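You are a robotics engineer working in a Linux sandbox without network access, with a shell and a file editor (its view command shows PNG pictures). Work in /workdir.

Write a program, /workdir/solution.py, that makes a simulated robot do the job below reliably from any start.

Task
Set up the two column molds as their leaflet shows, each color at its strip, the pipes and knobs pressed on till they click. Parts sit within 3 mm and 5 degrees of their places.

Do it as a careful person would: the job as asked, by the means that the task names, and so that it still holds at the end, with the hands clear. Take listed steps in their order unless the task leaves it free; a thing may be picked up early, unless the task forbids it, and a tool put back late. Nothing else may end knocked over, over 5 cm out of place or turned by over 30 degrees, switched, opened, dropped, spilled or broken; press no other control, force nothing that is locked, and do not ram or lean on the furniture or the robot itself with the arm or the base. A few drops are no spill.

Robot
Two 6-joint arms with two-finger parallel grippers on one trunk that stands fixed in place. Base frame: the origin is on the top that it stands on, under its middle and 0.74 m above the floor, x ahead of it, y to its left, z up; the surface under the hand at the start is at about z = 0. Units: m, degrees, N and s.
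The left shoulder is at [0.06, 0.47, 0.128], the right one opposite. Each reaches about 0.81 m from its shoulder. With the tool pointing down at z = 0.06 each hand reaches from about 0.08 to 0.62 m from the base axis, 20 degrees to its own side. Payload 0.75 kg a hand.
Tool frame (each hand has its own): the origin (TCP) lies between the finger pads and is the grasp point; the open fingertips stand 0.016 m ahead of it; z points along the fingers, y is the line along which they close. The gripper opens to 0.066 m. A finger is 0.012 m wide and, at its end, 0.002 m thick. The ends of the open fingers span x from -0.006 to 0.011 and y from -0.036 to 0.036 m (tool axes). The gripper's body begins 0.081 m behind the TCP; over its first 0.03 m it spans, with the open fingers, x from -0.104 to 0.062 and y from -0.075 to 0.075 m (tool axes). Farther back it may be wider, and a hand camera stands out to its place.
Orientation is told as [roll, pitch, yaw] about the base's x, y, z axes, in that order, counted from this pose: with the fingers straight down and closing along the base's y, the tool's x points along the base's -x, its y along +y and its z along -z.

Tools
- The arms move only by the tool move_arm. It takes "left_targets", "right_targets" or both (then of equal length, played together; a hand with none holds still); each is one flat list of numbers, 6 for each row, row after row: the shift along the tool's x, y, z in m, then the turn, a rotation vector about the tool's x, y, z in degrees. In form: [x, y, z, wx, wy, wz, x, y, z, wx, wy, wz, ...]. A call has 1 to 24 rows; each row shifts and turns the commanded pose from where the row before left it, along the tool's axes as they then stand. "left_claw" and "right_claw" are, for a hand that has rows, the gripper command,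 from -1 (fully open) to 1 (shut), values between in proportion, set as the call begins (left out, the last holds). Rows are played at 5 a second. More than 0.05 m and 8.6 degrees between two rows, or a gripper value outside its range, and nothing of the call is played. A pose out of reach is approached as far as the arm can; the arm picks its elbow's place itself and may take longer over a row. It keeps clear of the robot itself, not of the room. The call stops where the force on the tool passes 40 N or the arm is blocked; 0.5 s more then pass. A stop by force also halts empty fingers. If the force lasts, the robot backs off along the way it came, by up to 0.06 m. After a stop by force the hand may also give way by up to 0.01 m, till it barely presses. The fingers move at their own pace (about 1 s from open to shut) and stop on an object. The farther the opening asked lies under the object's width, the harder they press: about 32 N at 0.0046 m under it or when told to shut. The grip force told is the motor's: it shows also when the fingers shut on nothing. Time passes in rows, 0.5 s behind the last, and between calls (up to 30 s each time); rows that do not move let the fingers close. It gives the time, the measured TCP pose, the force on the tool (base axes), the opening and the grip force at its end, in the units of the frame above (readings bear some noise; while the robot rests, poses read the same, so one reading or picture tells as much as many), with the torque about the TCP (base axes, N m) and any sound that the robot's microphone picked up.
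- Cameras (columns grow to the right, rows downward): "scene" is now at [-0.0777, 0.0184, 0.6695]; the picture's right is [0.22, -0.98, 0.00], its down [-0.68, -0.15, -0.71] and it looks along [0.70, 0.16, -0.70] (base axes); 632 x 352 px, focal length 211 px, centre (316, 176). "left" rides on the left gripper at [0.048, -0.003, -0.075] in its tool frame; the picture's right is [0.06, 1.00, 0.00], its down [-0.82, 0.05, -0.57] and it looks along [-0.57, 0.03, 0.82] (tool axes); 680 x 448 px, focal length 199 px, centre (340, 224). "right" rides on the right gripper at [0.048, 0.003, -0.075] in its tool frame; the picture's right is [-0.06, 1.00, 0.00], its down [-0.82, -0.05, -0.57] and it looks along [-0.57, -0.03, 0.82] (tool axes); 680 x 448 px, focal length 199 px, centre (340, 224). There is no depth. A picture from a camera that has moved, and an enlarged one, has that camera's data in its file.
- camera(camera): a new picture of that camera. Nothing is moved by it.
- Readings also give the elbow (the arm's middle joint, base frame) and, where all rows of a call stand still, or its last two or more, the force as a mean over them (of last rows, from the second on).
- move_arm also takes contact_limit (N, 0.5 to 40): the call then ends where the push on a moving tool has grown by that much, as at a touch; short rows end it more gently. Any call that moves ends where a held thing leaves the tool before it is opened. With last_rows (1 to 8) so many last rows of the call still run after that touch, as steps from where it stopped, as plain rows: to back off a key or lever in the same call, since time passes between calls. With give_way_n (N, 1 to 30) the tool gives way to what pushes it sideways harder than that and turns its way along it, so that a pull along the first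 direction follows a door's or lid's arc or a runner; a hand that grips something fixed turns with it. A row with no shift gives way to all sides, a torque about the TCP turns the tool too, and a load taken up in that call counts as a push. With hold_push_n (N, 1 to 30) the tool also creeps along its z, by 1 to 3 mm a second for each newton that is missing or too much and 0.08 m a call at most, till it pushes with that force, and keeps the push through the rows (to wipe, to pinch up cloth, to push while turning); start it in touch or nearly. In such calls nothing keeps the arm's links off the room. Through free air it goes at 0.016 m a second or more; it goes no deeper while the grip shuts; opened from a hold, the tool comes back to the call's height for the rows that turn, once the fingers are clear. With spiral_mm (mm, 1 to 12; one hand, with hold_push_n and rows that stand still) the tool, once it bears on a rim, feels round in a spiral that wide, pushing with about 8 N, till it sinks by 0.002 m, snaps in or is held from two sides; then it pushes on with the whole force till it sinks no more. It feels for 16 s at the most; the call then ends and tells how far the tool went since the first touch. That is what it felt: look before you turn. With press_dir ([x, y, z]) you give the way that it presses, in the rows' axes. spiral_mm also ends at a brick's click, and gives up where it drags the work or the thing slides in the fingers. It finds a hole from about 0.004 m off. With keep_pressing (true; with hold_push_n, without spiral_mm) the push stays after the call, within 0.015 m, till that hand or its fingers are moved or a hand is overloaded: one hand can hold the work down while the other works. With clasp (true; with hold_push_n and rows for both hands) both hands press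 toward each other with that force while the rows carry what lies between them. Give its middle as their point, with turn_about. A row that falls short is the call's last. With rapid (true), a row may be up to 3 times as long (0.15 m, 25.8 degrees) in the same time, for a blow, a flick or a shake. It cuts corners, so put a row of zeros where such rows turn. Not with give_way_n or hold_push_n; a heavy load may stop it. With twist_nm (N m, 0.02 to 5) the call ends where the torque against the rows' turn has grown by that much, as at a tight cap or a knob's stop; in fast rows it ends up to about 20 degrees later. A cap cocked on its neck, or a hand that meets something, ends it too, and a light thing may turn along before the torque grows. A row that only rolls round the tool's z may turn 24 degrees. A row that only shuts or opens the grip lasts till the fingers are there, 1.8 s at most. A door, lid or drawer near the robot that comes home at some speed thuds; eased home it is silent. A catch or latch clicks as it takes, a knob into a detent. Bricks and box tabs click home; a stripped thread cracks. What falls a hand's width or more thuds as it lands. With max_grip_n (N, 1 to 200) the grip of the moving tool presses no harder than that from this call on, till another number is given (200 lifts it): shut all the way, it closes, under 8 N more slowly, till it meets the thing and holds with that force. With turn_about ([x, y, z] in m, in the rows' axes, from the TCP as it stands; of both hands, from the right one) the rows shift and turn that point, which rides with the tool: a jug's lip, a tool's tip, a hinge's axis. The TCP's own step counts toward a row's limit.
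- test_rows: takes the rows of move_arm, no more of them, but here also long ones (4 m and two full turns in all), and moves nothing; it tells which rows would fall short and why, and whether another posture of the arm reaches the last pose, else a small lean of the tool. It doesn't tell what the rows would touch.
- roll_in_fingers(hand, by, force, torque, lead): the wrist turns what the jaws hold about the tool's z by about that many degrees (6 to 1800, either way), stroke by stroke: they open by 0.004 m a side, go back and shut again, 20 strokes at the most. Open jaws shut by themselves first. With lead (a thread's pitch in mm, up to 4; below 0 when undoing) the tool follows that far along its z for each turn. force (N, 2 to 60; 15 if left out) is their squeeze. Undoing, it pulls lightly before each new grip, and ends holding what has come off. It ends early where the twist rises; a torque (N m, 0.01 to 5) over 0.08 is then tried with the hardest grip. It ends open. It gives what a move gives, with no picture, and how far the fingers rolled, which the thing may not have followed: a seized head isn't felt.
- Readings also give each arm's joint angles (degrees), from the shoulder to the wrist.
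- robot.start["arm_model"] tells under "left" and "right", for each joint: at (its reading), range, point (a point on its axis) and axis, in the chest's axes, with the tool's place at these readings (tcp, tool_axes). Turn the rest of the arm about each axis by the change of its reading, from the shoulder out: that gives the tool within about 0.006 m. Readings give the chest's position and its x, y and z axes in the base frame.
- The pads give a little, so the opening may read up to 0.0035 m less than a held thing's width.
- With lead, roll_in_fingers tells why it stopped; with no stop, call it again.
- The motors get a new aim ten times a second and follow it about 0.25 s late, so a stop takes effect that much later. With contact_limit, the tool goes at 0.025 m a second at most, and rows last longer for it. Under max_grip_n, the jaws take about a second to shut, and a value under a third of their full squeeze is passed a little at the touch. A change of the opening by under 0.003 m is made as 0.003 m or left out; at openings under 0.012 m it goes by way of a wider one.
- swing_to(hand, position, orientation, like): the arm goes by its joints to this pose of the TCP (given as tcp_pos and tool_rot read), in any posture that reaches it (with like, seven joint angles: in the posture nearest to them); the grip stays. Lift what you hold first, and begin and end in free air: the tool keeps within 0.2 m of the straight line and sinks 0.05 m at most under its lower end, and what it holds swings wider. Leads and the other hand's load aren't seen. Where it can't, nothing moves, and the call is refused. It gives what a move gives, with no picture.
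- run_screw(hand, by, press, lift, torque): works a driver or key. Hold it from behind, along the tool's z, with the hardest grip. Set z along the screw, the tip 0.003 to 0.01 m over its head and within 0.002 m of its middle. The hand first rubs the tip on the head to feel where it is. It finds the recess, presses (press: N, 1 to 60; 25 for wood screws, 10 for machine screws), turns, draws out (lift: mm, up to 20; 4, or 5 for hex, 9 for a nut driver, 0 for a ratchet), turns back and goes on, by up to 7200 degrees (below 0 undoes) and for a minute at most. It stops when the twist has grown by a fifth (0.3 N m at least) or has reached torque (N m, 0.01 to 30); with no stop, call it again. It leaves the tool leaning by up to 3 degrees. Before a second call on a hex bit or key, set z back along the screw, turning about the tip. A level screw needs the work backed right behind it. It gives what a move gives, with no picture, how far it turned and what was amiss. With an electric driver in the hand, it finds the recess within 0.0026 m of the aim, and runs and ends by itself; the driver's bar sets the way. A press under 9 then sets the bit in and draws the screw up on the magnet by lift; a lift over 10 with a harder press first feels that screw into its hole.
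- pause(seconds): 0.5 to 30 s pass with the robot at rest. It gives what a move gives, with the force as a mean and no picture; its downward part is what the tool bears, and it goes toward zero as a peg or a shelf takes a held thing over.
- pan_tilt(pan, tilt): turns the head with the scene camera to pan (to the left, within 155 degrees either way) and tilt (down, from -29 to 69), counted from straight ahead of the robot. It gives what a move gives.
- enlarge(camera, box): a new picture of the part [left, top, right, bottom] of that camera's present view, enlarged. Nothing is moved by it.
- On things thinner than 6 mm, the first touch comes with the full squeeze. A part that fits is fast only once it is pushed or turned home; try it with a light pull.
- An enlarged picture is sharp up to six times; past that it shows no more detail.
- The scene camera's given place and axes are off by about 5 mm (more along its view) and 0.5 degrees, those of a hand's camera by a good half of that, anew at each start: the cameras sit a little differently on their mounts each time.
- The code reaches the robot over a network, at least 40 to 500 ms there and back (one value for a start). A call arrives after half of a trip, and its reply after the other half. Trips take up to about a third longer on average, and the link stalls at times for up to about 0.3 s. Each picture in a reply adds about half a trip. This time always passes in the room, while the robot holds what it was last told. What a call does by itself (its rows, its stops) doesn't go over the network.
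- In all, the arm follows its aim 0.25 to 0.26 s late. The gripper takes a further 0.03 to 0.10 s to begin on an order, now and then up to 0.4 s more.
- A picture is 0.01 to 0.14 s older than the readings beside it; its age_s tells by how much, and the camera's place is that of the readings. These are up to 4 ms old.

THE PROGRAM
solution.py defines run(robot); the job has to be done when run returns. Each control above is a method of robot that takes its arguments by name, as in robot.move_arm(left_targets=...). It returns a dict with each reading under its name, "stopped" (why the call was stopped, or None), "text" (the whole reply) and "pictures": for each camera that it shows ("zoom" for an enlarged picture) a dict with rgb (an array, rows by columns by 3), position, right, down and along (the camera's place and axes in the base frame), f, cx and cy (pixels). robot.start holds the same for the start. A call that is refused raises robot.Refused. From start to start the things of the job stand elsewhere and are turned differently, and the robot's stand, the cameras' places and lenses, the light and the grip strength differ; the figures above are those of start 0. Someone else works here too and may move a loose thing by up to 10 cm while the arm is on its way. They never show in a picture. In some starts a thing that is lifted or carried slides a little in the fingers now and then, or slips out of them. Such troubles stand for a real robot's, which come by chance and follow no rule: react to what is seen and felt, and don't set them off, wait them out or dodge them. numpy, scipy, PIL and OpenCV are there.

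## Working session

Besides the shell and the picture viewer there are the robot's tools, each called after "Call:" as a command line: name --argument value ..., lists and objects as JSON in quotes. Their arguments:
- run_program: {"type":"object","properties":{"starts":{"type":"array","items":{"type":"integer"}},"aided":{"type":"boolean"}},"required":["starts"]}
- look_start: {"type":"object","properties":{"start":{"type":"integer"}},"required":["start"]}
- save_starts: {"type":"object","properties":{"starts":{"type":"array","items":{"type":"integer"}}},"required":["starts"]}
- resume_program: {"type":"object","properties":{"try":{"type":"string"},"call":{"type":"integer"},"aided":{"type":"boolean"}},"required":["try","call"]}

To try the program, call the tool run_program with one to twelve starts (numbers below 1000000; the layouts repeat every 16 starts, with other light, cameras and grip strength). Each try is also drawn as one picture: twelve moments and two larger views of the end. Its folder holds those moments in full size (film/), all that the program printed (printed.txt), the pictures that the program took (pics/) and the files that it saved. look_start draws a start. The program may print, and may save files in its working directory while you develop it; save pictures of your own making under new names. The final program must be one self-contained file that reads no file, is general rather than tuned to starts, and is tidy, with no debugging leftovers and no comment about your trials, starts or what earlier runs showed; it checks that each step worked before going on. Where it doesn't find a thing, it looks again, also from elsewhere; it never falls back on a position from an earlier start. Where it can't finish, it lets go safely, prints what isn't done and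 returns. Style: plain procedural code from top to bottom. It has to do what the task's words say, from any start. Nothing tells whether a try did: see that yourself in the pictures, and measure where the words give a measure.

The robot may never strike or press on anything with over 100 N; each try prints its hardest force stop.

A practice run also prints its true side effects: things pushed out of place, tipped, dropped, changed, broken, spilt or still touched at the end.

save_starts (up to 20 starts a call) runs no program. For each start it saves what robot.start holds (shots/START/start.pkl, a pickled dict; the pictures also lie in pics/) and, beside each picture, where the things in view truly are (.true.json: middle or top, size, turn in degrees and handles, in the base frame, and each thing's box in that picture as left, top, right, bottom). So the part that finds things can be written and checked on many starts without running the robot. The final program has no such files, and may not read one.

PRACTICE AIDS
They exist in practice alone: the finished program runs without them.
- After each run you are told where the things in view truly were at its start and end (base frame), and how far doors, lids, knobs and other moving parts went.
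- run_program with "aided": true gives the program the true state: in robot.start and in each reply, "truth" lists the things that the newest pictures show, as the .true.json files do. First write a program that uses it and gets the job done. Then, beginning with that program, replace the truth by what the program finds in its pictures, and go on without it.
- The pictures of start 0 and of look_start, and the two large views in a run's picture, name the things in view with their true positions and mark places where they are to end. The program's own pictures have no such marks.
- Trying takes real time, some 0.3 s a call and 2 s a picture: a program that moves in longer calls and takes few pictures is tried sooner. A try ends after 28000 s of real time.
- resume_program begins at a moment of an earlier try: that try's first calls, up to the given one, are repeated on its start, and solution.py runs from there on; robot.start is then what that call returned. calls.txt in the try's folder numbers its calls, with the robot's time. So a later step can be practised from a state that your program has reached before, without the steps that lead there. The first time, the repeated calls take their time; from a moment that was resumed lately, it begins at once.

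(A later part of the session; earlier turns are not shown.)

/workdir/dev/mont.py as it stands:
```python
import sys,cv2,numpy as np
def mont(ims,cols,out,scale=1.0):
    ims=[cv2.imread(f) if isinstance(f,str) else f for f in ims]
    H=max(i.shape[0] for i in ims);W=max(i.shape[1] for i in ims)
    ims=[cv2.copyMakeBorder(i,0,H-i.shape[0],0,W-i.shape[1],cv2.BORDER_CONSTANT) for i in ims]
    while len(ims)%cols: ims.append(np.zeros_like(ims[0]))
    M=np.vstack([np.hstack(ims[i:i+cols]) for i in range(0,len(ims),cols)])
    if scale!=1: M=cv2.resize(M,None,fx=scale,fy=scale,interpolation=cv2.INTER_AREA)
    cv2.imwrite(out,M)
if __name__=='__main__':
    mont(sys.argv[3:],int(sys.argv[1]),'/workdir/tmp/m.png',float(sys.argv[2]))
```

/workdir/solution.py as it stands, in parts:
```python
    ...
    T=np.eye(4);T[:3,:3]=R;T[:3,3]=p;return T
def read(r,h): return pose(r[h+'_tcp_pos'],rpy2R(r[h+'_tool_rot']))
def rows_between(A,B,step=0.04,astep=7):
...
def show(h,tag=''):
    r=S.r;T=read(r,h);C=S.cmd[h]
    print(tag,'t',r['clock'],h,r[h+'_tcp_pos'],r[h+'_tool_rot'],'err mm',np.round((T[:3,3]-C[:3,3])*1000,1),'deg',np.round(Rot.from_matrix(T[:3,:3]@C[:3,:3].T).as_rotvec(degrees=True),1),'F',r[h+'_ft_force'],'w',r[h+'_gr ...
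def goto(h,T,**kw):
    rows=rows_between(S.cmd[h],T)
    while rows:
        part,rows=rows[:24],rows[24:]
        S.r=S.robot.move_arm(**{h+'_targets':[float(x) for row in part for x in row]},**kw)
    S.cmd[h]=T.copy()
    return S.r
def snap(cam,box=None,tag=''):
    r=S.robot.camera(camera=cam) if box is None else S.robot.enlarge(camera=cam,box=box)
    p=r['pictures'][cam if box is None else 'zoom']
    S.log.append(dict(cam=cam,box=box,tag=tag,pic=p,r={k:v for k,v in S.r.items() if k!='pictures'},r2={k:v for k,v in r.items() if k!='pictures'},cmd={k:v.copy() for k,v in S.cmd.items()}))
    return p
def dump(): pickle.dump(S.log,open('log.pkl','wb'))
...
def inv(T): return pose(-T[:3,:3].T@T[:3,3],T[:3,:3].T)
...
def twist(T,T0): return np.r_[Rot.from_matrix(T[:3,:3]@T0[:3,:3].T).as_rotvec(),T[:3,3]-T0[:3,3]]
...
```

View /workdir/start0/pics/000_scene.png

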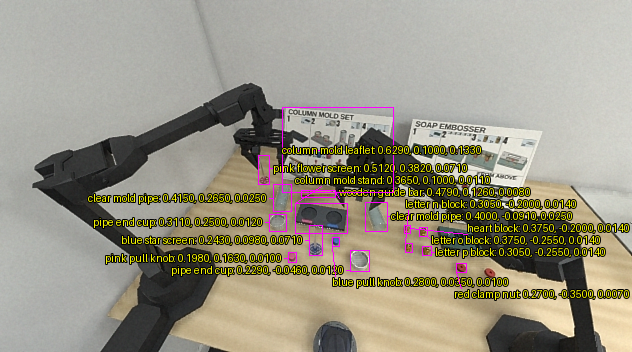

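```bash
cd /workdir; cat solution.py | tail -40; ls runs/007_start1 runs/007_start1/pics | head -40; python3 - <<'E'
import pickle,json
L=pickle.load(open('runs/007_start1/log.pkl','rb'))
for t in L[0]['r2']['truth']: print(t)
print([ (l['cam'],l['tag'],l['pic']['rgb'].shape, round(l['pic']['f'])) for l in L])
E
```

```text
                P=apply(b['T'],L);r=((e-project(v,P))*n).sum(1);g=jacobian(v,P,n);J=np.zeros((len(P),N))
                for f,s in((b,1),(v['cam'],-1)):
                    if id(f) in slot: J[:,slot[id(f)]:slot[id(f)]+6]=s*np.c_[np.cross(P-f['T'][:3,3],g),g]
                W=w/(1+(r/(sigma*(1,0.6,0.4)[it]))**2)/max(1,sigma)**2
                A+=J.T@(J*W[:,None]);y+=J.T@(W*r);res.append((v,b,r,w))
            d=np.linalg.solve(A,y) if N else y
            for f in free: f['T']=nudge(f['T'],d[slot[id(f)]:slot[id(f)]+6])
    for b in bodies:
        rr=[(np.abs(r)<0.8)*(w>0.3) for v,c,r,w in res if c is b]
        b['n']=sum(map(len,rr));b['q']=np.concatenate(rr).mean() if rr else 0
    return res
def best_shift(v,bodies,reach,others=()):
    S=[samples(v,b,list(bodies)+list(others),5) for b in bodies];uv=np.vstack([s[1] for s in S]);n=np.vstack([s[2] for s in S])
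    f=blurred(v,1.0);gx=cv2.Sobel(f,-1,1,0)/8;gy=cv2.Sobel(f,-1,0,1)/8
    xx,xy,yy=[np.pad(a.sum(2),reach) for a in(gx*gx,gx*gy,gy*gy)];m=2*reach+1;tot=np.zeros((m,m),np.float32)
    for (u,w),(a,b) in zip(uv.astype(int),n):
        k=np.s_[w:w+m,u:u+m];al=a*a*xx[k]+2*a*b*xy[k]+b*b*yy[k];al=np.maximum(al,0)
        tot+=al/(xx[k]+yy[k]+0.0004)*al/(xx[k]+yy[k]+1e-6)
    tot=cv2.GaussianBlur(tot,(0,0),1);j,i=np.unravel_index(tot.argmax(),tot.shape)
    return np.array([i,j])-reach,tot.max()/max(len(uv),1)
def draw(v,bodies,k=1):
    im=cv2.resize(v['rgb'][:,:,::-1],None,fx=k,fy=k,interpolation=cv2.INTER_CUBIC)
    for b in bodies:
        L,uv,n=samples(v,b,bodies)
        for u in uv: cv2.circle(im,tuple(((u*k-0.5)*16).astype(int)),10,(0,255,0),-1,cv2.LINE_AA,4)
    return im
def run(robot):
    init(robot)
    for h in('right','left'):
        q=ik(h,S.cmd[h]);q[1]-=12;goq(h,q)
        goq(h,np.array([0,-15,85,0,90,0.]))
    r=robot.pan_tilt(pan=12,tilt=58)
    p=snap('scene',None,'all');truth=S.log[-1]['r2']['truth']
    uv=proj(p,[[x,y,0] for x in(0.05,0.62) for y in(-0.26,0.52)])
    l,t=np.maximum(uv.min(0),0);rr,b=np.minimum(uv.max(0),[632,352])
    snap('scene',[int(l),int(t),int(rr),int(b)],'over')
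    for t in truth:
        if any(w in t['name'] for w in ['pipe','screen','knob','bar','stand']): zoom_at('scene',p,t['centre'],6,t['name'])
    snap('left',None,'park');snap('right',None,'park')
    dump()
runs/007_start1:
calls.txt
film
film.png
log.pkl
pics
printed.txt
solution.py

runs/007_start1/pics:
000_left.json
000_left.png
000_right.json
000_right.png
000_scene.json
000_scene.png
007_scene.json
007_scene.png
008_zoom.json
008_zoom.png
009_zoom.json
009_zoom.png
010_zoom.json
010_zoom.png
011_zoom.json
011_zoom.png
012_zoom.json
012_zoom.png
013_zoom.json
013_zoom.png
014_zoom.json
014_zoom.png
015_zoom.json
015_zoom.png
016_zoom.json
016_zoom.png
017_zoom.json
017_zoom.png
018_left.json
018_left.png
{'name': 'pipe end cup', 'centre': [0.479, 0.298, 0.012], 'size': [0.056, 0.056, 0.024], 'yaw': -164.0, 'tilt': 0, 'foot_top_z': [0.0, 0.024]}
{'name': 'pink flower screen', 'centre': [0.375, 0.285, 0.071], 'size': [0.042, 0.042, 0.142], 'yaw': 75.0, 'tilt': 0, 'foot_top_z': [0.0, 0.142]}
{'name': 'pipe end cup', 'centre': [0.144, -0.029, 0.012], 'size': [0.056, 0.056, 0.024], 'yaw': 69.0, 'tilt': 0, 'foot_top_z': [0.0, 0.024]}
{'name': 'blue star screen', 'centre': [0.245, -0.068, 0.071], 'size': [0.042, 0.042, 0.142], 'yaw': -174.0, 'tilt': 0, 'foot_top_z': [0.0, 0.142]}
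{'name': 'wooden guide bar', 'centre': [0.413, 0.232, 0.008], 'size': [0.16, 0.022, 0.015], 'yaw': 179.0, 'tilt': 0, 'foot_top_z': [0.0, 0.015]}
{'name': 'clear mold pipe', 'centre': [0.476, 0.158, 0.025], 'size': [0.05, 0.05, 0.1], 'yaw': 135.0, 'tilt': 90, 'foot_top_z': [0.0, 0.05]}
{'name': 'pink pull knob', 'centre': [0.264, 0.114, 0.01], 'size': [0.022, 0.022, 0.02], 'yaw': 93.0, 'tilt': 0, 'foot_top_z': [0.0, 0.02]}
{'name': 'clear mold pipe', 'centre': [0.366, -0.117, 0.025], 'size': [0.05, 0.05, 0.1], 'yaw': -59.0, 'tilt': 90, 'foot_top_z': [0.0, 0.05]}
{'name': 'blue pull knob', 'centre': [0.269, 0.173, 0.01], 'size': [0.022, 0.022, 0.02], 'yaw': 60.0, 'tilt': 0, 'foot_top_z': [0.0, 0.02]}
{'name': 'embosser bed', 'centre': [0.365, -0.39, 0.022], 'size': [0.164, 0.076, 0.045], 'yaw': -90.0, 'tilt': 0, 'foot_top_z': [0.0, 0.045]}
{'name': 'red clamp nut', 'centre': [0.27, -0.43, 0.007], 'size': [0.026, 0.026, 0.014], 'yaw': 0.0, 'tilt': 0, 'foot_top_z': [0.0, 0.014]}
{'name': 'clamp frame', 'centre': [0.47, -0.39, 0.005], 'size': [0.156, 0.057, 0.01], 'yaw': -90.0, 'tilt': 0, 'foot_top_z': [0.0, 0.01]}
{'name': 'embosser leaflet', 'centre': [0.629, -0.39, 0.133], 'size': [0.42, 0.193, 0.265], 'yaw': -90.0, 'tilt': 0, 'foot_top_z': [0.0, 0.265]}
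{'name': 'red clamp nut', 'centre': [0.27, -0.35, 0.007], 'size': [0.026, 0.026, 0.014], 'yaw': 0.0, 'tilt': 0, 'foot_top_z': [0.0, 0.014]}
{'name': 'letter o block', 'centre': [0.375, -0.255, 0.014], 'size': [0.013, 0.021, 0.028], 'yaw': -87.0, 'tilt': 0, 'foot_top_z': [0.0, 0.028]}
{'name': 'letter p block', 'centre': [0.305, -0.255, 0.014], 'size': [0.013, 0.021, 0.028], 'yaw': -85.0, 'tilt': 0, 'foot_top_z': [0.0, 0.028]}
[('scene', 'all', (352, 632, 3), 230), ('scene', 'over', (352, 632, 3), 436), ('scene', 'pipe end cup', (352, 632, 3), 1375), ('scene', 'pink flower screen', (352, 632, 3), 1375), ('scene', 'pipe end cup', (352, 632, 3), 1375), ('scene', 'blue star screen', (352, 632, 3), 1375), ('scene', 'wooden guide bar', (352, 632, 3), 1375), ('scene', 'clear mold pipe', (352, 632, 3), 1375), ('scene', 'pink pull knob', (352, 632, 3), 1375), ('scene', 'clear mold pipe', (352, 632, 3), 1375), ('scene', 'blue pull knob', (352, 632, 3), 1375), ('left', 'park', (448, 680, 3), 199), ('right', 'park', (448, 680, 3), 199)]
```

```bash
cd /workdir; python3 dev/mont.py 3 0.75 runs/007_start1/pics/00[89]_zoom.png runs/007_start1/pics/01[0-7]_zoom.png runs/007_start1/pics/007_scene.png runs/007_start3/pics/008_zoom.png
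```

```text
(no output)
```

View /workdir/tmp/m.png

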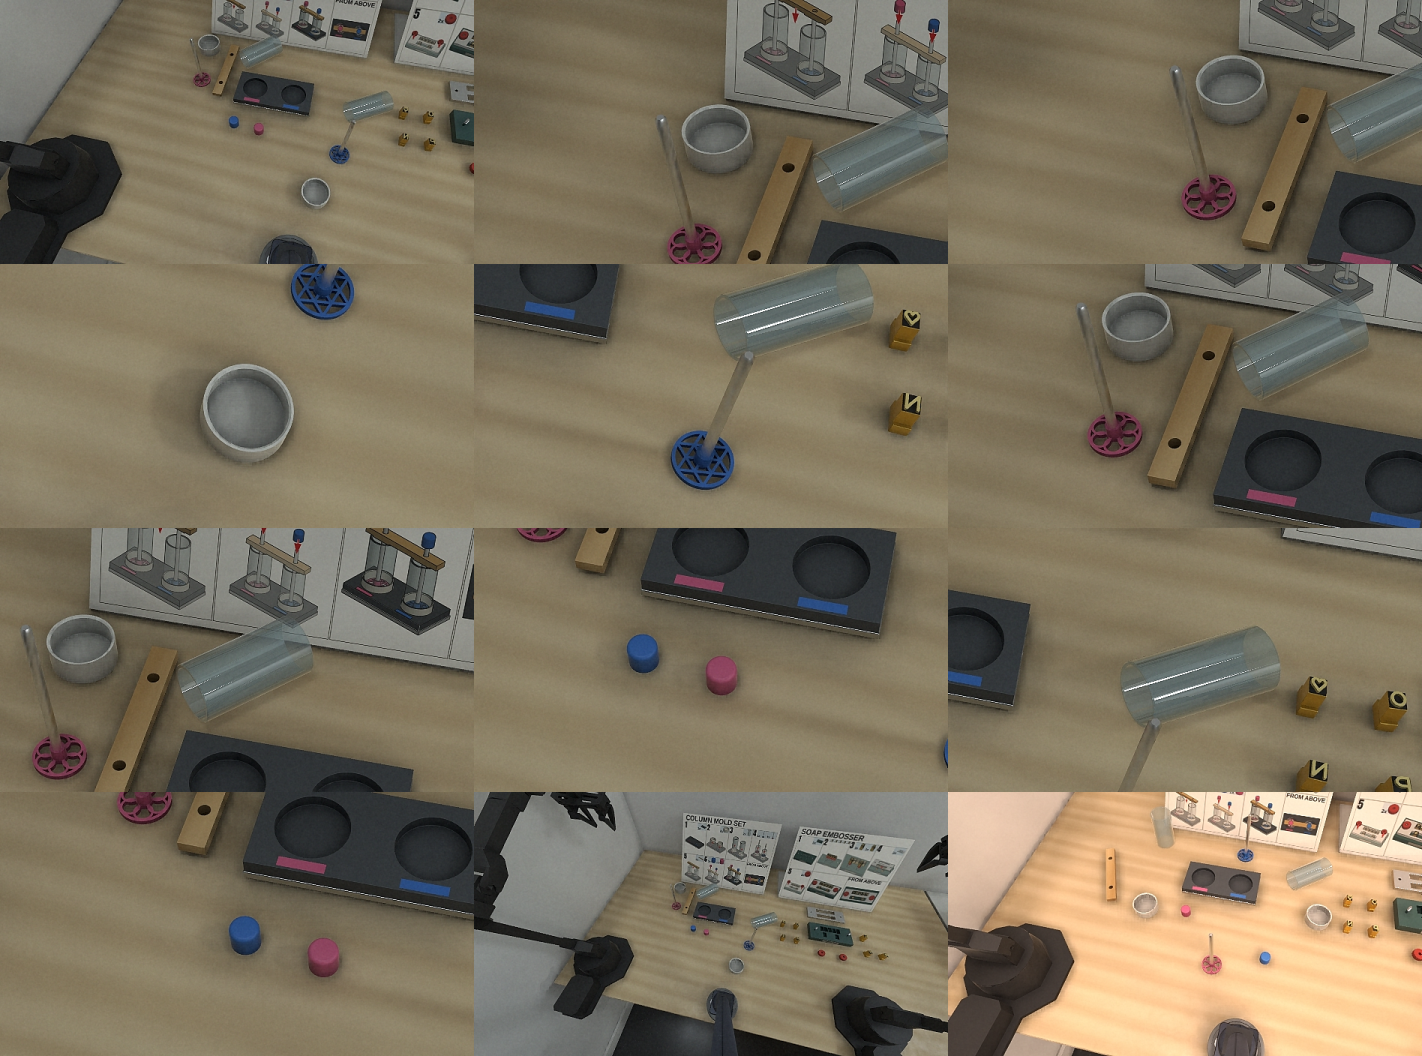

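```bash
mkdir -p /workdir/src; cd /workdir; cat > src/p1_head.py <<'E'
"""Sets up the two column molds in the leaflet's order: cups, pipes, screens, guide bar, knobs.

Parts are found by colour in the head camera and measured by fitting their edges. The stand is the
reference that all three cameras and both arms are calibrated against. Units: m, rad, N.
"""
from types import SimpleNamespace as Record

import cv2
import numpy as np
from scipy.spatial.transform import Rotation

DEG = np.pi / 180
UP = np.array([0.0, 0.0, 1.0])

# The kit. A part's frame has z up, as assembled, and its origin in the middle of its foot.
STAND_HALF_WIDTH, STAND_HALF_LENGTH, STAND_HEIGHT = 0.04245, 0.09, 0.022
SEAT_OFFSET, RECESS_RADIUS, RECESS_DEPTH = 0.0466, 0.0292, 0.009
STRIP_NEAR, STRIP_FAR, STRIP_HALF_LENGTH = -0.0407, -0.032, 0.0185
CUP_RADIUS, CUP_BORE, CUP_HEIGHT, CUP_FLOOR = 0.028, 0.0253, 0.024, 0.003
PIPE_RADIUS, PIPE_BORE, PIPE_LENGTH = 0.025, 0.023, 0.1
DISC_RADIUS, DISC_HEIGHT, ROD_RADIUS, ROD_LENGTH = 0.021, 0.004, 0.004, 0.142
BAR_HALF_WIDTH, BAR_HALF_LENGTH, BAR_HEIGHT, BAR_LUG, HOLE_RADIUS = 0.011, 0.08, 0.015, 0.0035, 0.00495
KNOB_RADIUS, KNOB_HEIGHT = 0.011, 0.02

# The arms.
SHOULDER = np.array([0.06, 0.47, 0.128])
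UPPER_ARM, FOREARM, HAND_LENGTH = np.array([0.05955, 0.0, 0.3]), 0.3, 0.1998
FLANGE_TO_TOOL = np.array([[0.0, 0.0, 1.0], [0.0, 1.0, 0.0], [-1.0, 0.0, 0.0]])
TOOL_DOWN = np.diag([-1.0, 1.0, -1.0])
JOINT_LOW = np.array([-100, -26, 14, -100, 15, -170]) * DEG
JOINT_HIGH = np.array([100, 66, 165, 100, 121, 170]) * DEG
PARKED = np.array([0, -15, 85, 0, 90, 0]) * DEG
STIFFNESS = np.array([60.0, 230.0, 235.0, 60.0, 150.0, 30.0])
FULL_OPENING = 0.066

world = Record()


class Trouble(Exception):
    """A step did not work."""


# ---------------------------------------------------------------- poses


def spin(axis, angle):
    """Rotation matrices about the x (0), y (1) or z (2) axis."""
    angle = np.asarray(angle, float)
    i, j = (axis + 1) % 3, (axis + 2) % 3
    R = np.zeros(angle.shape + (3, 3))
    R[..., axis, axis] = 1
    R[..., i, i] = R[..., j, j] = np.cos(angle)
    R[..., j, i] = np.sin(angle)
    R[..., i, j] = -np.sin(angle)
    return R


def pose(position=(0, 0, 0), R=np.eye(3)):
    position = np.asarray(position, float)
    T = np.zeros(np.broadcast_shapes(position.shape[:-1], R.shape[:-2]) + (4, 4))
    T[..., :3, :3], T[..., :3, 3], T[..., 3, 3] = R, position, 1
    return T


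def inverse(T):
    return np.linalg.inv(T)


def carry(T, points):
    return np.asarray(points) @ np.swapaxes(T[..., :3, :3], -1, -2) + (T[..., None, :3, 3] if T.ndim > 2 else T[:3, 3])


def shifted(T, shift):
    return pose(T[..., :3, 3] + shift, T[..., :3, :3])


def nudged(T, twist):
    """The pose turned about its origin by twist[:3] and shifted by twist[3:]."""
    return pose(T[:3, 3] + twist[3:], Rotation.from_rotvec(twist[:3]).as_matrix() @ T[:3, :3])


def twist_between(start, end):
    return np.r_[Rotation.from_matrix(end[:3, :3] @ start[:3, :3].T).as_rotvec(), end[:3, 3] - start[:3, 3]]


def length(vectors):
    return np.linalg.norm(vectors, axis=-1)


def unit(vectors):
    return vectors / (length(vectors)[..., None] + 1e-12)


def lean(T):
    return np.arccos(np.clip(T[2, 2], -1, 1))
E
cat > src/p2_arm.py <<'E'


# ---------------------------------------------------------------- arm kinematics


def chain(arm, q):
    """Tool pose, points on the six joint axes and their directions, for joint angles as read."""
    q = np.asarray(q)
    turret = spin(2, arm.sign * q[..., 0])
    upper = turret @ spin(1, q[..., 1])
    fore = upper @ spin(1, q[..., 2] - np.pi / 2)
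    rolled = fore @ spin(0, arm.sign * q[..., 3])
    flange = rolled @ spin(1, q[..., 4]) @ spin(0, arm.sign * q[..., 5])
    elbow = arm.shoulder + upper @ UPPER_ARM
    wrist = elbow + FOREARM * fore[..., 0]
    shoulder = np.broadcast_to(arm.shoulder, elbow.shape)
    points = [shoulder, shoulder, elbow, wrist, wrist, wrist]
    axes = [arm.sign * turret[..., 2], turret[..., 1], turret[..., 1],
            arm.sign * fore[..., 0], rolled[..., 1], arm.sign * flange[..., 0]]
    return pose(wrist + HAND_LENGTH * flange[..., 0], flange @ FLANGE_TO_TOOL), np.array(points), np.array(axes)


def tool_pose(arm, q=None):
    """Where the tool truly is, as far as the calibration knows."""
    return arm.correction @ chain(arm, (arm.q if q is None else q) + arm.offsets)[0]


def joints_for(arm, T):
    """Joint angles that truly bring the tool to the poses T; NaN where they are out of reach."""
    T = inverse(arm.correction) @ T
    wrist = T[..., :3, 3] - HAND_LENGTH * T[..., :3, 2] - arm.shoulder
    heading, radius, height = np.arctan2(wrist[..., 1], wrist[..., 0]), length(wrist[..., :2]), wrist[..., 2]
    reach, upper = length(wrist), length(UPPER_ARM)
    rise = np.arctan2(height, radius) + np.arccos(np.clip((upper**2 + reach**2 - FOREARM**2) / (2 * upper * reach), -1, 1))
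    slope = np.arctan2(height - upper * np.sin(rise), radius - upper * np.cos(rise))
    shoulder = np.arctan2(UPPER_ARM[2], UPPER_ARM[0]) - rise
    M = np.swapaxes(spin(2, heading) @ spin(1, -slope), -1, -2) @ T[..., :3, :3] @ FLANGE_TO_TOOL.T
    q = np.stack([arm.sign * heading, shoulder, np.pi / 2 - shoulder - slope,
                  arm.sign * np.arctan2(M[..., 1, 0], -M[..., 2, 0]), np.arccos(np.clip(M[..., 0, 0], -1, 1)),
                  arm.sign * np.arctan2(M[..., 0, 1], M[..., 0, 2])], -1) - arm.offsets
    reached = (reach < upper + FOREARM - 0.003) & np.all((q > JOINT_LOW - 2 * DEG) & (q < JOINT_HIGH + 2 * DEG), -1)
    return np.where(reached[..., None], q, np.nan)


def jacobian(arm, q, point):
    """Turn of the tool and shift of a point that rides with it, for a turn of each joint."""
    _, points, axes = chain(arm, q)
    return np.c_[axes, np.cross(axes, point - points)].T


def read_joints(arm, reply):
    """The joint angles, refined with the finer readings of the tool's pose and the elbow."""
    q = np.delete(np.array(reply[arm.side + "_joint angles"], float), 2) * DEG
    turn = Rotation.from_euler("xyz", reply[arm.side + "_tool_rot"], degrees=True).as_matrix()
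    T, points, _ = chain(arm, q)
    miss = twist_between(T, pose(reply[arm.side + "_tcp_pos"], turn @ TOOL_DOWN))
    at_elbow = jacobian(arm, q, points[2])[3:] * [1, 1, 0, 0, 0, 0]
    weights = np.r_[np.ones(9), np.full(6, 6.0)]
    A = np.vstack([np.eye(6), jacobian(arm, q, T[:3, 3]), at_elbow])
    b = np.r_[np.zeros(6), miss, reply[arm.side + "_elbow"] - points[2]]
    return q + np.linalg.lstsq(A * weights[:, None], b * weights, rcond=None)[0]


def new_arm(side, start):
    sign = -1 if side == "left" else 1
    arm = Record(side=side, sign=sign, shoulder=SHOULDER * [1, -sign, 1], offsets=np.zeros(6), correction=pose(),
                 sag=np.zeros(6), play=np.array([0.2, 0.6, 0.4, 0.3, 0.2, 0.2]) * DEG,
                 opening=start[side + "_grip_width"], held=None, sightings=[])
    arm.q = read_joints(arm, start)
    arm.aim = arm.q.copy()
    arm.lens = inverse(tool_pose(arm)) @ camera_pose(start["pictures"][side])
    return arm


# ---------------------------------------------------------------- arm motion


def rows_along(arm, aims, pace):
    """Rows for move_arm that take the commanded joint angles through the given ones."""
    rows, last = [], arm.aim
    for aim in aims:
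        count = 1
        while True:
            poses = chain(arm, np.linspace(last, aim, count + 1))[0]
            steps = inverse(poses[:-1]) @ poses[1:]
            turns = Rotation.from_matrix(steps[:, :3, :3]).as_rotvec(degrees=True)
            excess = max(length(steps[:, :3, 3]).max() / pace, length(turns).max() / min(8, 250 * pace))
            if excess <= 1:
                break
            count = int(count * excess) + 1
        rows += np.c_[steps[:, :3, 3], turns].tolist()
        last = aim
    return rows


def drive(arm, aims, pace=0.04, touching=False, **options):
    """Commands the joints through aims, at most pace metres a row. Tells whether that ran unstopped."""
    rows, before, stopped = rows_along(arm, aims, pace), arm.q, None
    while rows and not stopped:
        batch, rows = rows[:24], rows[24:]
        reply = world.robot.move_arm(**{arm.side + "_targets": [x for row in batch for x in row]}, **options)
        stopped = reply["stopped"]
        world.clicked = world.clicked or "click" in reply["text"].lower()
    arm.q = read_joints(arm, reply)
    arm.opening, arm.force = reply[arm.side + "_grip_width"], np.array(reply[arm.side + "_ft_force"])
    arm.aim = arm.q.copy() if stopped else aims[-1]
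    if not stopped and not touching:
        lag, moved = arm.aim - arm.q, arm.q - before
        arm.sag = np.where(np.abs(moved) > 0.06 * DEG, lag - np.sign(moved) * arm.play,
                           np.clip(arm.sag, lag - arm.play, lag + arm.play))
    return not stopped


def aim_for(arm, q, last=None):
    """The command that brings the joints to q in spite of their sag and friction."""
    step = q - (arm.q if last is None else last)
    return q + arm.sag + arm.play * np.where(np.abs(step) > 0.02 * DEG, np.sign(step), 0)


def measure_friction(arm):
    """Rocks all joints to and fro to learn how far each trails its command."""
    middle, lags = arm.aim, []
    for way in (1, -1, 1, -1):
        drive(arm, [middle - way * 2.5 * DEG, middle], pace=0.006)
        lags.append(way * (arm.aim - arm.q))
    arm.play = np.clip(np.mean(lags, 0), 0.05 * DEG, 1.2 * DEG)
    arm.sag = arm.aim - arm.q + arm.play


def set_grip(arm, opening, force=200):
    claw = float(np.clip(1 - 2 * opening / FULL_OPENING, -1, 1))
    drive(arm, [arm.aim], touching=True, max_grip_n=force, **{arm.side + "_claw": claw})
E
cat > dev/exp1.py <<'E'

def camera_pose(picture):
    u, _, vt = np.linalg.svd(np.c_[picture["right"], picture["down"], picture["along"]])
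    return pose(picture["position"], u @ vt)
import pickle
def fine_step(arm, goal, frozen):
    T=tool_pose(arm); J=jacobian(arm,arm.q,T[:3,3]); e=twist_between(T,goal)
    W=1/np.array([1*DEG,1*DEG,1*DEG,0.0002,0.0002,0.001])
    free=np.ones(6,bool); free[frozen]=False
    while True:
        d=np.zeros(6); d[free]=np.linalg.lstsq(np.vstack([J[:,free]*W[:,None],np.eye(free.sum())/(3*DEG)]),np.r_[e*W,np.zeros(free.sum())],rcond=None)[0]
        small=free&(np.abs(d)<0.03*DEG)
        if not small.any() or (free&~small).sum()==0: break
        free&=~small
    return arm.q+d
def run(robot):
    world.robot=robot; world.clicked=False
    L=[]
    for side in('right','left'):
        arm=new_arm(side,robot.start)
        drive(arm,[arm.aim-np.array([0,12,0,0,0,0])*DEG,PARKED])
    rng=np.random.default_rng(0)
    for i,(p,yaw,tilt) in enumerate([((0.33,0.1,0.2),-50,0),((0.33,0.2,0.2),-20,0),((0.33,0.1,0.2),-50,-35),((0.36,0.15,0.2),-90,-15)]):
        G=pose(p,spin(2,yaw*DEG)@spin(1,tilt*DEG)@TOOL_DOWN)
        drive(arm,[aim_for(arm,joints_for(arm,shifted(G,UP*0.03)))])
        if i==0:
            measure_friction(arm); print('play',np.round(arm.play/DEG,2))
        drive(arm,[aim_for(arm,joints_for(arm,G))],pace=0.01)
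        s=''
        for rep in range(3):
            for k in range(4):
                e=twist_between(G,tool_pose(arm)); s+=' %.1f'%(length(e[3:5])*1000)
                q=fine_step(arm,G,[2]); q0=arm.q; a0=arm.aim
                drive(arm,[aim_for(arm,q)],pace=0.002); L.append(('trim',q0,q,arm.q,a0,arm.aim))
            e=twist_between(G,tool_pose(arm)); s+=' %.1f (z%.1f r%.1f) v'%(length(e[3:5])*1000,e[5]*1000,length(e[:3])/DEG)
            G=shifted(G,-UP*0.005)
            q=fine_step(arm,G,[2]); q0=arm.q; a0=arm.aim
            drive(arm,[aim_for(arm,q)],pace=0.002); L.append(('down',q0,q,arm.q,a0,arm.aim))
        print(s)
    pickle.dump(L,open('L.pkl','wb'))
E
cat src/p1_head.py src/p2_arm.py dev/exp1.py > solution.py; python3 -c "
import pickle,solution as s,numpy as np
st=pickle.load(open('shots/9/start.pkl','rb'))
for side in('left','right'):
    a=s.new_arm(side,st);print(np.round(a.q/s.DEG,2),np.round(s.joints_for(a,s.tool_pose(a))/s.DEG,2),a.lens.round(4)[:3,3])
"
```

```text
[29.09 -7.16 93.54 -0.1  94.49 28.94] [29.09 -7.16 93.54 -0.1  94.49 28.94] [ 0.0479 -0.002  -0.0765]
[6.4300e+01 4.5540e+01 2.1500e+01 9.0000e-02 1.1387e+02 6.4120e+01] [nan nan nan nan nan nan] [ 0.0476  0.0034 -0.0764]
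```

Call:
run_program --starts '[9,2,7]'

```text
start 9: the program ran to its end; ended at 162 s after 74 calls; force stops 0; side effects: none; picture: runs/008_start9/film.png
truly, at the start (base frame, m): pipe end cup middle [0.233, 0.265, 0.012], turned 163.0 degrees; pink flower screen middle [0.202, 0.082, 0.071], turned 5.0 degrees; pipe end cup middle [0.209, -0.029, 0.012], turned 48.0 degrees; blue star screen middle [0.271, -0.124, 0.071], turned -146.0 degrees; wooden guide bar middle [0.417, 0.105, 0.008], turned -70.0 degrees; clear mold pipe middle [0.384, 0.266, 0.025], turned 17.0 degrees; pink pull knob middle [0.235, 0.173, 0.01], turned 92.0 degrees; clear mold pipe middle [0.397, -0.06, 0.025], turned 31.0 degrees; blue pull knob middle [0.115, -0.031, 0.01], turned 178.0 degrees; column mold stand middle [0.315, 0.1, 0.011], turned -90.0 degrees; heart block middle [0.325, -0.2, 0.014], turned -93.0 degrees; letter n block middle [0.255, -0.2, 0.014], turned -94.0 degrees; letter o block middle [0.325, -0.255, 0.014], turned -87.0 degrees; column mold leaflet middle [0.579, 0.1, 0.133], turned -90.0 degrees; letter p block middle [0.255, -0.255, 0.014], turned -85.0 degrees; red clamp nut middle [0.22, -0.35, 0.007], turned 0.0 degrees
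truly, at the end (base frame, m): pipe end cup middle [0.233, 0.265, 0.012], turned 163.0 degrees; pink flower screen middle [0.202, 0.082, 0.071], turned 5.0 degrees; pipe end cup middle [0.209, -0.029, 0.012], turned 48.0 degrees; blue star screen middle [0.271, -0.124, 0.071], turned -146.0 degrees; wooden guide bar middle [0.417, 0.105, 0.008], turned -70.0 degrees; clear mold pipe middle [0.384, 0.266, 0.025], turned 17.0 degrees; pink pull knob middle [0.235, 0.173, 0.01], turned 92.0 degrees; clear mold pipe middle [0.397, -0.06, 0.025], turned 31.0 degrees; blue pull knob middle [0.115, -0.031, 0.01], turned 178.0 degrees; column mold stand middle [0.315, 0.1, 0.011], turned -90.0 degrees; column mold leaflet middle [0.579, 0.1, 0.133], turned -90.0 degrees; embosser leaflet middle [0.579, -0.39, 0.133], turned -90.0 degrees; clamp frame middle [0.42, -0.39, 0.005], turned -90.0 degrees; embosser bed middle [0.315, -0.39, 0.022], turned -90.0 degrees; red clamp nut middle [0.22, -0.43, 0.007], turned 0.0 degrees; red clamp nut middle [0.22, -0.35, 0.007], turned 0.0 degrees
play [0.11 0.87 0.1  0.19 0.3  0.07]
 1.0 2.1 1.7 2.5 2.4 (z2.2 r0.5) v 2.2 1.9 1.4 1.5 1.4 (z-1.9 r1.4) v 1.0 2.0 2.7 2.5 0.6 (z-0.2 r2.1) v
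 1.5 1.1 2.4 3.1 2.0 (z-4.1 r0.1) v 1.0 1.7 2.5 0.2 0.7 (z0.2 r0.6) v 1.4 0.8 1.5 1.9 2.2 (z2.6 r1.9) v
 0.8 3.0 1.8 1.9 2.0 (z-2.8 r0.4) v 0.9 0.3 0.5 1.8 1.1 (z-3.5 r1.2) v 0.6 1.2 1.2 2.4 3.0 (z-1.9 r1.1) v
 1.6 1.0 0.8 1.3 1.6 (z1.6 r0.6) v 2.5 2.1 2.1 2.5 3.1 (z-2.2 r1.0) v 1.9 1.5 0.4 1.6 1.2 (z5.2 r1.0) v

start 2: the program ran to its end; ended at 156 s after 74 calls; force stops 0; side effects: none; picture: runs/008_start2/film.png
truly, at the start (base frame, m): pipe end cup middle [0.166, 0.183, 0.012], turned -35.0 degrees; pink flower screen middle [0.366, 0.272, 0.071], turned 143.0 degrees; pipe end cup middle [0.329, -0.047, 0.012], turned -17.0 degrees; blue star screen middle [0.168, -0.016, 0.071], turned -137.0 degrees; wooden guide bar middle [0.481, 0.136, 0.008], turned -101.0 degrees; clear mold pipe middle [0.484, 0.372, 0.025], turned 89.0 degrees; pink pull knob middle [0.219, 0.266, 0.01], turned -23.0 degrees; clear mold pipe middle [0.436, -0.089, 0.025], turned 19.0 degrees; blue pull knob middle [0.243, 0.031, 0.01], turned -36.0 degrees; column mold stand middle [0.365, 0.1, 0.011], turned -90.0 degrees; heart block middle [0.375, -0.2, 0.014], turned -93.0 degrees; letter n block middle [0.305, -0.2, 0.014], turned -94.0 degrees; letter o block middle [0.375, -0.255, 0.014], turned -87.0 degrees; letter p block middle [0.305, -0.255, 0.014], turned -85.0 degrees; column mold leaflet middle [0.621, 0.103, 0.133], turned -90.0 degrees; red clamp nut middle [0.27, -0.35, 0.007], turned 0.0 degrees
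truly, at the end (base frame, m): pipe end cup middle [0.166, 0.183, 0.012], turned -35.0 degrees; pink flower screen middle [0.366, 0.272, 0.071], turned 143.0 degrees; pipe end cup middle [0.329, -0.047, 0.012], turned -17.0 degrees; blue star screen middle [0.168, -0.016, 0.071], turned -137.0 degrees; wooden guide bar middle [0.481, 0.136, 0.008], turned -101.0 degrees; clear mold pipe middle [0.484, 0.372, 0.025], turned 89.0 degrees; pink pull knob middle [0.219, 0.266, 0.01], turned -23.0 degrees; clear mold pipe middle [0.436, -0.089, 0.025], turned 19.0 degrees; blue pull knob middle [0.243, 0.031, 0.01], turned -36.0 degrees; column mold stand middle [0.365, 0.1, 0.011], turned -90.0 degrees; column mold leaflet middle [0.621, 0.103, 0.133], turned -90.0 degrees; embosser bed middle [0.365, -0.39, 0.022], turned -90.0 degrees; clamp frame middle [0.47, -0.39, 0.005], turned -90.0 degrees; red clamp nut middle [0.27, -0.43, 0.007], turned 0.0 degrees; embosser leaflet middle [0.629, -0.39, 0.133], turned -90.0 degrees; red clamp nut middle [0.27, -0.35, 0.007], turned 0.0 degrees
play [0.1  0.89 0.17 0.15 0.25 0.05]
 1.3 2.2 1.4 0.8 1.1 (z1.1 r0.4) v 1.3 2.8 1.7 1.5 2.2 (z-2.8 r0.8) v 0.5 1.1 1.2 1.7 1.4 (z2.1 r1.4) v
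 1.2 1.0 1.1 3.2 2.5 (z-0.9 r1.0) v 1.3 0.2 0.5 0.2 0.7 (z-3.0 r1.1) v 0.7 0.3 0.3 0.2 0.5 (z-0.1 r1.5) v
 1.0 1.5 3.3 3.2 1.5 (z-2.6 r0.6) v 1.0 0.5 1.9 0.6 0.9 (z-0.4 r0.5) v 3.2 1.6 1.3 2.3 0.9 (z4.8 r0.4) v
 2.6 1.0 1.2 0.9 1.1 (z3.8 r0.5) v 1.6 1.7 3.2 2.1 2.2 (z-2.7 r1.2) v 1.9 1.0 1.2 2.0 2.3 (z1.3 r2.6) v

start 7: the program ran to its end; ended at 138 s after 74 calls; force stops 0; side effects: none; picture: runs/008_start7/film.png
truly, at the start (base frame, m): pipe end cup middle [0.269, 0.26, 0.012], turned 95.0 degrees; pink flower screen middle [0.359, 0.281, 0.071], turned -129.0 degrees; pipe end cup middle [0.251, -0.058, 0.012], turned 6.0 degrees; blue star screen middle [0.405, -0.144, 0.071], turned 113.0 degrees; wooden guide bar middle [0.197, 0.097, 0.008], turned 104.0 degrees; clear mold pipe middle [0.472, 0.367, 0.025], turned -180.0 degrees; pink pull knob middle [0.123, 0.154, 0.01], turned -94.0 degrees; clear mold pipe middle [0.456, -0.034, 0.025], turned 35.0 degrees; blue pull knob middle [0.26, 0.099, 0.01], turned -67.0 degrees; column mold stand middle [0.365, 0.1, 0.011], turned -90.0 degrees; letter n block middle [0.305, -0.2, 0.014], turned -94.0 degrees; heart block middle [0.375, -0.2, 0.014], turned -93.0 degrees; letter p block middle [0.305, -0.255, 0.014], turned -85.0 degrees; letter o block middle [0.375, -0.255, 0.014], turned -87.0 degrees; column mold leaflet middle [0.629, 0.1, 0.133], turned -90.0 degrees; red clamp nut middle [0.27, -0.35, 0.007], turned 0.0 degrees
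truly, at the end (base frame, m): pipe end cup middle [0.269, 0.26, 0.012], turned 95.0 degrees; pink flower screen middle [0.359, 0.281, 0.071], turned -129.0 degrees; pipe end cup middle [0.251, -0.058, 0.012], turned 6.0 degrees; blue star screen middle [0.405, -0.144, 0.071], turned 113.0 degrees; wooden guide bar middle [0.197, 0.097, 0.008], turned 104.0 degrees; clear mold pipe middle [0.472, 0.367, 0.025], turned -180.0 degrees; pink pull knob middle [0.123, 0.154, 0.01], turned -94.0 degrees; clear mold pipe middle [0.456, -0.034, 0.025], turned 35.0 degrees; blue pull knob middle [0.26, 0.099, 0.01], turned -67.0 degrees; column mold stand middle [0.365, 0.1, 0.011], turned -90.0 degrees; column mold leaflet middle [0.629, 0.1, 0.133], turned -90.0 degrees; embosser bed middle [0.365, -0.39, 0.022], turned -90.0 degrees; clamp frame middle [0.47, -0.39, 0.005], turned -90.0 degrees; embosser leaflet middle [0.629, -0.39, 0.133], turned -90.0 degrees; red clamp nut middle [0.27, -0.43, 0.007], turned 0.0 degrees; red clamp nut middle [0.27, -0.35, 0.007], turned 0.0 degrees
play [0.16 0.63 0.46 0.05 0.13 0.05]
 2.9 1.4 0.8 0.5 1.4 (z1.8 r1.4) v 0.2 0.6 0.1 0.5 1.8 (z2.1 r0.7) v 1.3 2.2 0.5 0.8 2.3 (z1.8 r0.5) v
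 2.1 0.4 0.6 0.1 0.5 (z-3.8 r0.5) v 0.8 0.2 1.2 0.5 0.9 (z-0.5 r0.7) v 1.0 0.7 1.0 0.8 0.4 (z0.4 r1.6) v
 2.1 1.7 0.8 1.2 0.8 (z2.5 r0.2) v 0.9 2.4 1.3 1.3 0.7 (z1.1 r0.7) v 1.0 1.1 1.7 1.4 2.0 (z3.5 r1.3) v
 1.2 1.3 1.6 0.7 0.4 (z-0.9 r0.6) v 0.8 0.9 0.6 0.2 1.2 (z0.5 r1.0) v 1.3 0.9 1.7 1.9 1.2 (z0.4 r1.9) v
```

```bash
cd /workdir; python3 - <<'E'
import pickle,numpy as np
np.set_printoptions(precision=2,suppress=True,linewidth=200)
D=np.pi/180
for run in ['008_start9']:
    L=pickle.load(open(f'runs/{run}/L.pkl','rb'))
    for j in (0,1,3,4):
        print('joint',j+1,' (want, dcmd, moved, lag after)')
        print(' | '.join('%5.2f %5.2f %5.2f %5.2f'%((q[j]-q0[j])/D,(a1[j]-a0[j])/D,(q1[j]-q0[j])/D,(a1[j]-q1[j])/D) for t,q0,q,q1,a0,a1 in L[:24]))
    print('q3 moved',np.array([(l[3][2]-l[1][2])/D for l in L[:24]]))
E
head -12 runs/008_start9/calls.txt | cut -c1-250; tail -3 runs/008_start9/calls.txt | cut -c1-250
```

```text
joint 1  (want, dcmd, moved, lag after)
 0.11  0.34  0.03  0.07 |  0.09  0.09  0.23 -0.07 | -0.14 -0.37 -0.46  0.02 |  0.31  0.53  0.57 -0.02 | -0.26 -0.48 -0.28 -0.23 |  0.04  0.26  0.10 -0.07 | -0.09 -0.31 -0.06 -0.32 |  0.00  0.11 -0.02 -0.18 |  0.00 -0.02 -0.03 -0.17 |  0.05  0.13  0.02 -0.06 |  0.00 -0.11 -0.06 -0.11 |  0.07  0.30  0.24 -0.04 | -0.15 -0.38 -0.14 -0.28 |  0.00  0.11 -0.07 -0.10 |  0.05  0.27  0.10  0.08 |  0.19  0.41  0.16  0.15 |  0.04  0.04  0.13  0.07 | -0.09 -0.31  0.01 -0.25 | -0.08 -0.08 -0.08 -0.25 |  0.00  0.11 -0.02 -0.12 |  0.00 -0.02  0.03 -0.16 |  0.00  0.03  0.00 -0.14 | -0.05 -0.15 -0.04 -0.26 |  0.00  0.11 -0.03 -0.12
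joint 2  (want, dcmd, moved, lag after)
 0.41  2.15  0.35  0.17 | -0.34 -2.08 -0.17 -1.74 |  0.05  1.79  0.02  0.03 | -0.10 -1.84 -0.35 -1.46 |  0.88  2.62  1.01  0.15 | -0.08 -1.82 -0.32 -1.35 |  0.27  2.01  0.62  0.04 | -0.33 -2.06 -0.64 -1.39 |  0.33  2.07  0.61  0.07 |  0.35  0.35  0.43 -0.00 | -0.09 -1.83 -0.14 -1.70 |  0.12  1.86  0.37 -0.21 | -0.30 -2.03 -0.81 -1.43 |  0.51  2.25  0.68  0.13 |  0.53  0.53  0.70 -0.04 | -0.52 -2.25 -0.63 -1.18 |  0.17  1.91  0.29  0.45 | -0.31 -2.05 -0.52 -1.08 |  0.20  1.94  0.79  0.07 |  0.11  0.11  0.03  0.15 |  0.07  0.07  0.05  0.17 |  0.00 -0.87 -0.02 -0.68 |  0.00 -0.02  0.00 -0.70 |  0.00  0.00 -0.01 -0.68
joint 4  (want, dcmd, moved, lag after)
-0.14 -0.52 -0.37  0.38 |  0.20  0.59  0.28  0.69 | -0.07 -0.45 -0.05  0.29 |  0.00  0.19  0.09  0.40 | -0.11 -0.49 -0.61  0.52 |  0.47  0.85  0.73  0.64 | -0.21 -0.59 -0.44  0.48 |  0.17  0.55  0.42  0.61 | -0.20 -0.58 -0.51  0.54 |  0.27  0.65  0.61  0.58 | -0.27 -0.65 -0.39  0.32 |  0.09  0.47  0.27  0.53 | -0.19 -0.57 -0.59  0.55 |  0.37  0.75  0.63  0.68 | -0.19 -0.57 -0.33  0.44 |  0.04  0.42  0.08  0.54 | -0.07 -0.45  0.05  0.04 | -0.12 -0.12 -0.30  0.22 |  0.15  0.53  0.12  0.63 |  0.03  0.03  0.35  0.31 | -0.29 -0.67 -0.73  0.37 |  0.39  0.77  0.65  0.49 | -0.18 -0.56 -0.14  0.08 | -0.05 -0.05 -0.20  0.23
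joint 5  (want, dcmd, moved, lag after)
 0.42  1.01  0.22  0.13 | -0.54 -1.14 -0.42 -0.59 |  0.29  0.89  0.12  0.18 | -0.08 -0.67 -0.15 -0.34 |  0.36  0.96  0.72 -0.11 | -0.31 -0.91 -0.70 -0.32 |  0.46  1.05  0.96 -0.22 | -0.46 -1.06 -0.93 -0.35 |  0.51  1.11  0.73  0.03 |  0.00 -0.30  0.12 -0.39 | -0.15 -0.74 -0.56 -0.58 |  0.55  1.15  1.12 -0.55 | -0.65 -1.25 -1.43 -0.36 |  0.78  1.38  1.13 -0.11 |  0.00 -0.30  0.24 -0.65 |  0.00  0.30  0.38 -0.24 | -0.25 -0.85 -1.12  0.03 |  0.51  1.10  1.30 -0.16 | -0.80 -1.40 -1.20 -0.36 |  0.61  1.20  0.61  0.23 |  0.00 -0.30  0.24 -0.31 | -0.31 -0.91 -0.99 -0.22 |  0.67  1.26  0.66  0.38 |  0.04  0.04  0.03  0.40
q3 moved [ 0.63 -0.35  0.21 -0.05 -0.06 -0.06 -0.03 -0.04 -0.01  0.01 -0.12  0.07  0.   -0.15 -0.1  -0.1   0.26  0.01  0.03 -0.01  0.06  0.01 -0.03  0.03]
1 4.2 s move_arm
2 6.2 s move_arm
3 9.2 s move_arm
4 12.9 s move_arm
5 16.7 s move_arm
6 20.5 s move_arm
7 24.3 s move_arm
8 25.3 s move_arm
9 27.7 s move_arm
10 30.1 s move_arm
11 32.5 s move_arm
12 34.8 s move_arm
72 156.1 s move_arm
73 158.7 s move_arm
74 161.9 s move_arm
```

```bash
cd /workdir; cat > dev/exp2.py <<'E'

def camera_pose(picture):
    u, _, vt = np.linalg.svd(np.c_[picture["right"], picture["down"], picture["along"]])
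    return pose(picture["position"], u @ vt)
import pickle
def run(robot):
    world.robot=robot; world.clicked=False
    L=[]
    for side in('right','left'):
        arm=new_arm(side,robot.start)
        drive(arm,[arm.aim-np.array([0,12,0,0,0,0])*DEG,PARKED])
    G=pose((0.33,0.1,0.2),spin(2,-50*DEG)@TOOL_DOWN)
    drive(arm,[joints_for(arm,G)])
    def go(tag,d,n=1):
        drive(arm,list(np.linspace(arm.aim,arm.aim+d*DEG,n+1)[1:])); L.append((tag,arm.aim.copy(),arm.q.copy()))
    I=np.eye(6)
    for k in range(10): go('rest',I[0]*0)
    for j,st in((4,0.1),(3,0.1),(0,0.1),(1,0.2),(2,0.2)):
        for s in [1]*10+[-1]*20+[1]*20+[-1]*10: go('j%d'%j,I[j]*s*st)
    for k in range(20): go('q2 rock',I[1]*(0.6 if k%2 else -0.6))
    for k in range(20): go('q2 rock slow',I[1]*(2 if k%2 else -2),9)
    for k in range(20): go('q5 rock',I[4]*(1 if k%2 else -1),1)
    for k in range(20): go('q5 rock slow',I[4]*(1 if k%2 else -1),9)
    pickle.dump(L,open('L.pkl','wb'))
E
cat src/p1_head.py src/p2_arm.py dev/exp2.py > solution.py; python3 -c "import matplotlib; print(matplotlib.__version__)"
```

```text
Traceback (most recent call last):
  File "<string>", line 1, in <module>
    import matplotlib; print(matplotlib.__version__)
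    ^^^^^^^^^^^^^^^^^
ModuleNotFoundError: No module named 'matplotlib'
```

Call:
run_program --starts '[9]'

```text
start 9: the program ran to its end; ended at 380 s after 393 calls; force stops 0; side effects: none; picture: runs/009_start9/film.png
truly, at the start (base frame, m): pipe end cup middle [0.233, 0.265, 0.012], turned 163.0 degrees; pink flower screen middle [0.202, 0.082, 0.071], turned 5.0 degrees; pipe end cup middle [0.209, -0.029, 0.012], turned 48.0 degrees; blue star screen middle [0.271, -0.124, 0.071], turned -146.0 degrees; wooden guide bar middle [0.417, 0.105, 0.008], turned -70.0 degrees; clear mold pipe middle [0.384, 0.266, 0.025], turned 17.0 degrees; pink pull knob middle [0.235, 0.173, 0.01], turned 92.0 degrees; clear mold pipe middle [0.397, -0.06, 0.025], turned 31.0 degrees; blue pull knob middle [0.115, -0.031, 0.01], turned 178.0 degrees; column mold stand middle [0.315, 0.1, 0.011], turned -90.0 degrees; heart block middle [0.325, -0.2, 0.014], turned -93.0 degrees; letter n block middle [0.255, -0.2, 0.014], turned -94.0 degrees; letter o block middle [0.325, -0.255, 0.014], turned -87.0 degrees; column mold leaflet middle [0.579, 0.1, 0.133], turned -90.0 degrees; letter p block middle [0.255, -0.255, 0.014], turned -85.0 degrees; red clamp nut middle [0.22, -0.35, 0.007], turned 0.0 degrees
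truly, at the end (base frame, m): pipe end cup middle [0.233, 0.265, 0.012], turned 163.0 degrees; pink flower screen middle [0.202, 0.082, 0.071], turned 5.0 degrees; pipe end cup middle [0.209, -0.029, 0.012], turned 48.0 degrees; blue star screen middle [0.271, -0.124, 0.071], turned -146.0 degrees; wooden guide bar middle [0.417, 0.105, 0.008], turned -70.0 degrees; clear mold pipe middle [0.384, 0.266, 0.025], turned 17.0 degrees; pink pull knob middle [0.235, 0.173, 0.01], turned 92.0 degrees; clear mold pipe middle [0.397, -0.06, 0.025], turned 31.0 degrees; blue pull knob middle [0.115, -0.031, 0.01], turned 178.0 degrees; column mold stand middle [0.315, 0.1, 0.011], turned -90.0 degrees; column mold leaflet middle [0.579, 0.1, 0.133], turned -90.0 degrees; embosser leaflet middle [0.579, -0.39, 0.133], turned -90.0 degrees; clamp frame middle [0.42, -0.39, 0.005], turned -90.0 degrees; embosser bed middle [0.315, -0.39, 0.022], turned -90.0 degrees; heart block middle [0.325, -0.2, 0.014], turned -93.0 degrees; letter n block middle [0.255, -0.2, 0.014], turned -94.0 degrees
```

```bash
cd /workdir; cat > dev/plot.py <<'E'
import cv2,numpy as np
def plot(series,W=1400,H=130,out='/workdir/tmp/m.png',titles=None):
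    ims=[]
    for k,ys in enumerate(series):
        im=np.full((H,W,3),255,np.uint8);lo=min(y.min() for y in ys);hi=max(y.max() for y in ys)+1e-9
        for y,c in zip(ys,[(200,0,0),(0,0,220),(0,150,0)]):
            P=np.c_[np.linspace(5,W-5,len(y)),H-5-(y-lo)/(hi-lo)*(H-10)].astype(np.int32)
            cv2.polylines(im,[P],False,c,1,cv2.LINE_AA)
            for p in P: cv2.circle(im,tuple(map(int,p)),1,c,-1)
        cv2.putText(im,'%s %.2f..%.2f'%(titles[k] if titles else k,lo,hi),(5,12),0,0.45,(0,0,0));im[-1]=0;ims.append(im)
    cv2.imwrite(out,np.vstack(ims))
E
python3 - <<'E'
import pickle,numpy as np,sys
sys.path.insert(0,'dev');from plot import plot
D=np.pi/180
L=pickle.load(open('runs/009_start9/L.pkl','rb'))
A=np.array([l[1] for l in L])/D;Q=np.array([l[2] for l in L])/D
plot([[A[:,j]-A[0,j],Q[:,j]-A[0,j]] for j in range(6)],H=160)
E
```

```text
(no output)
```

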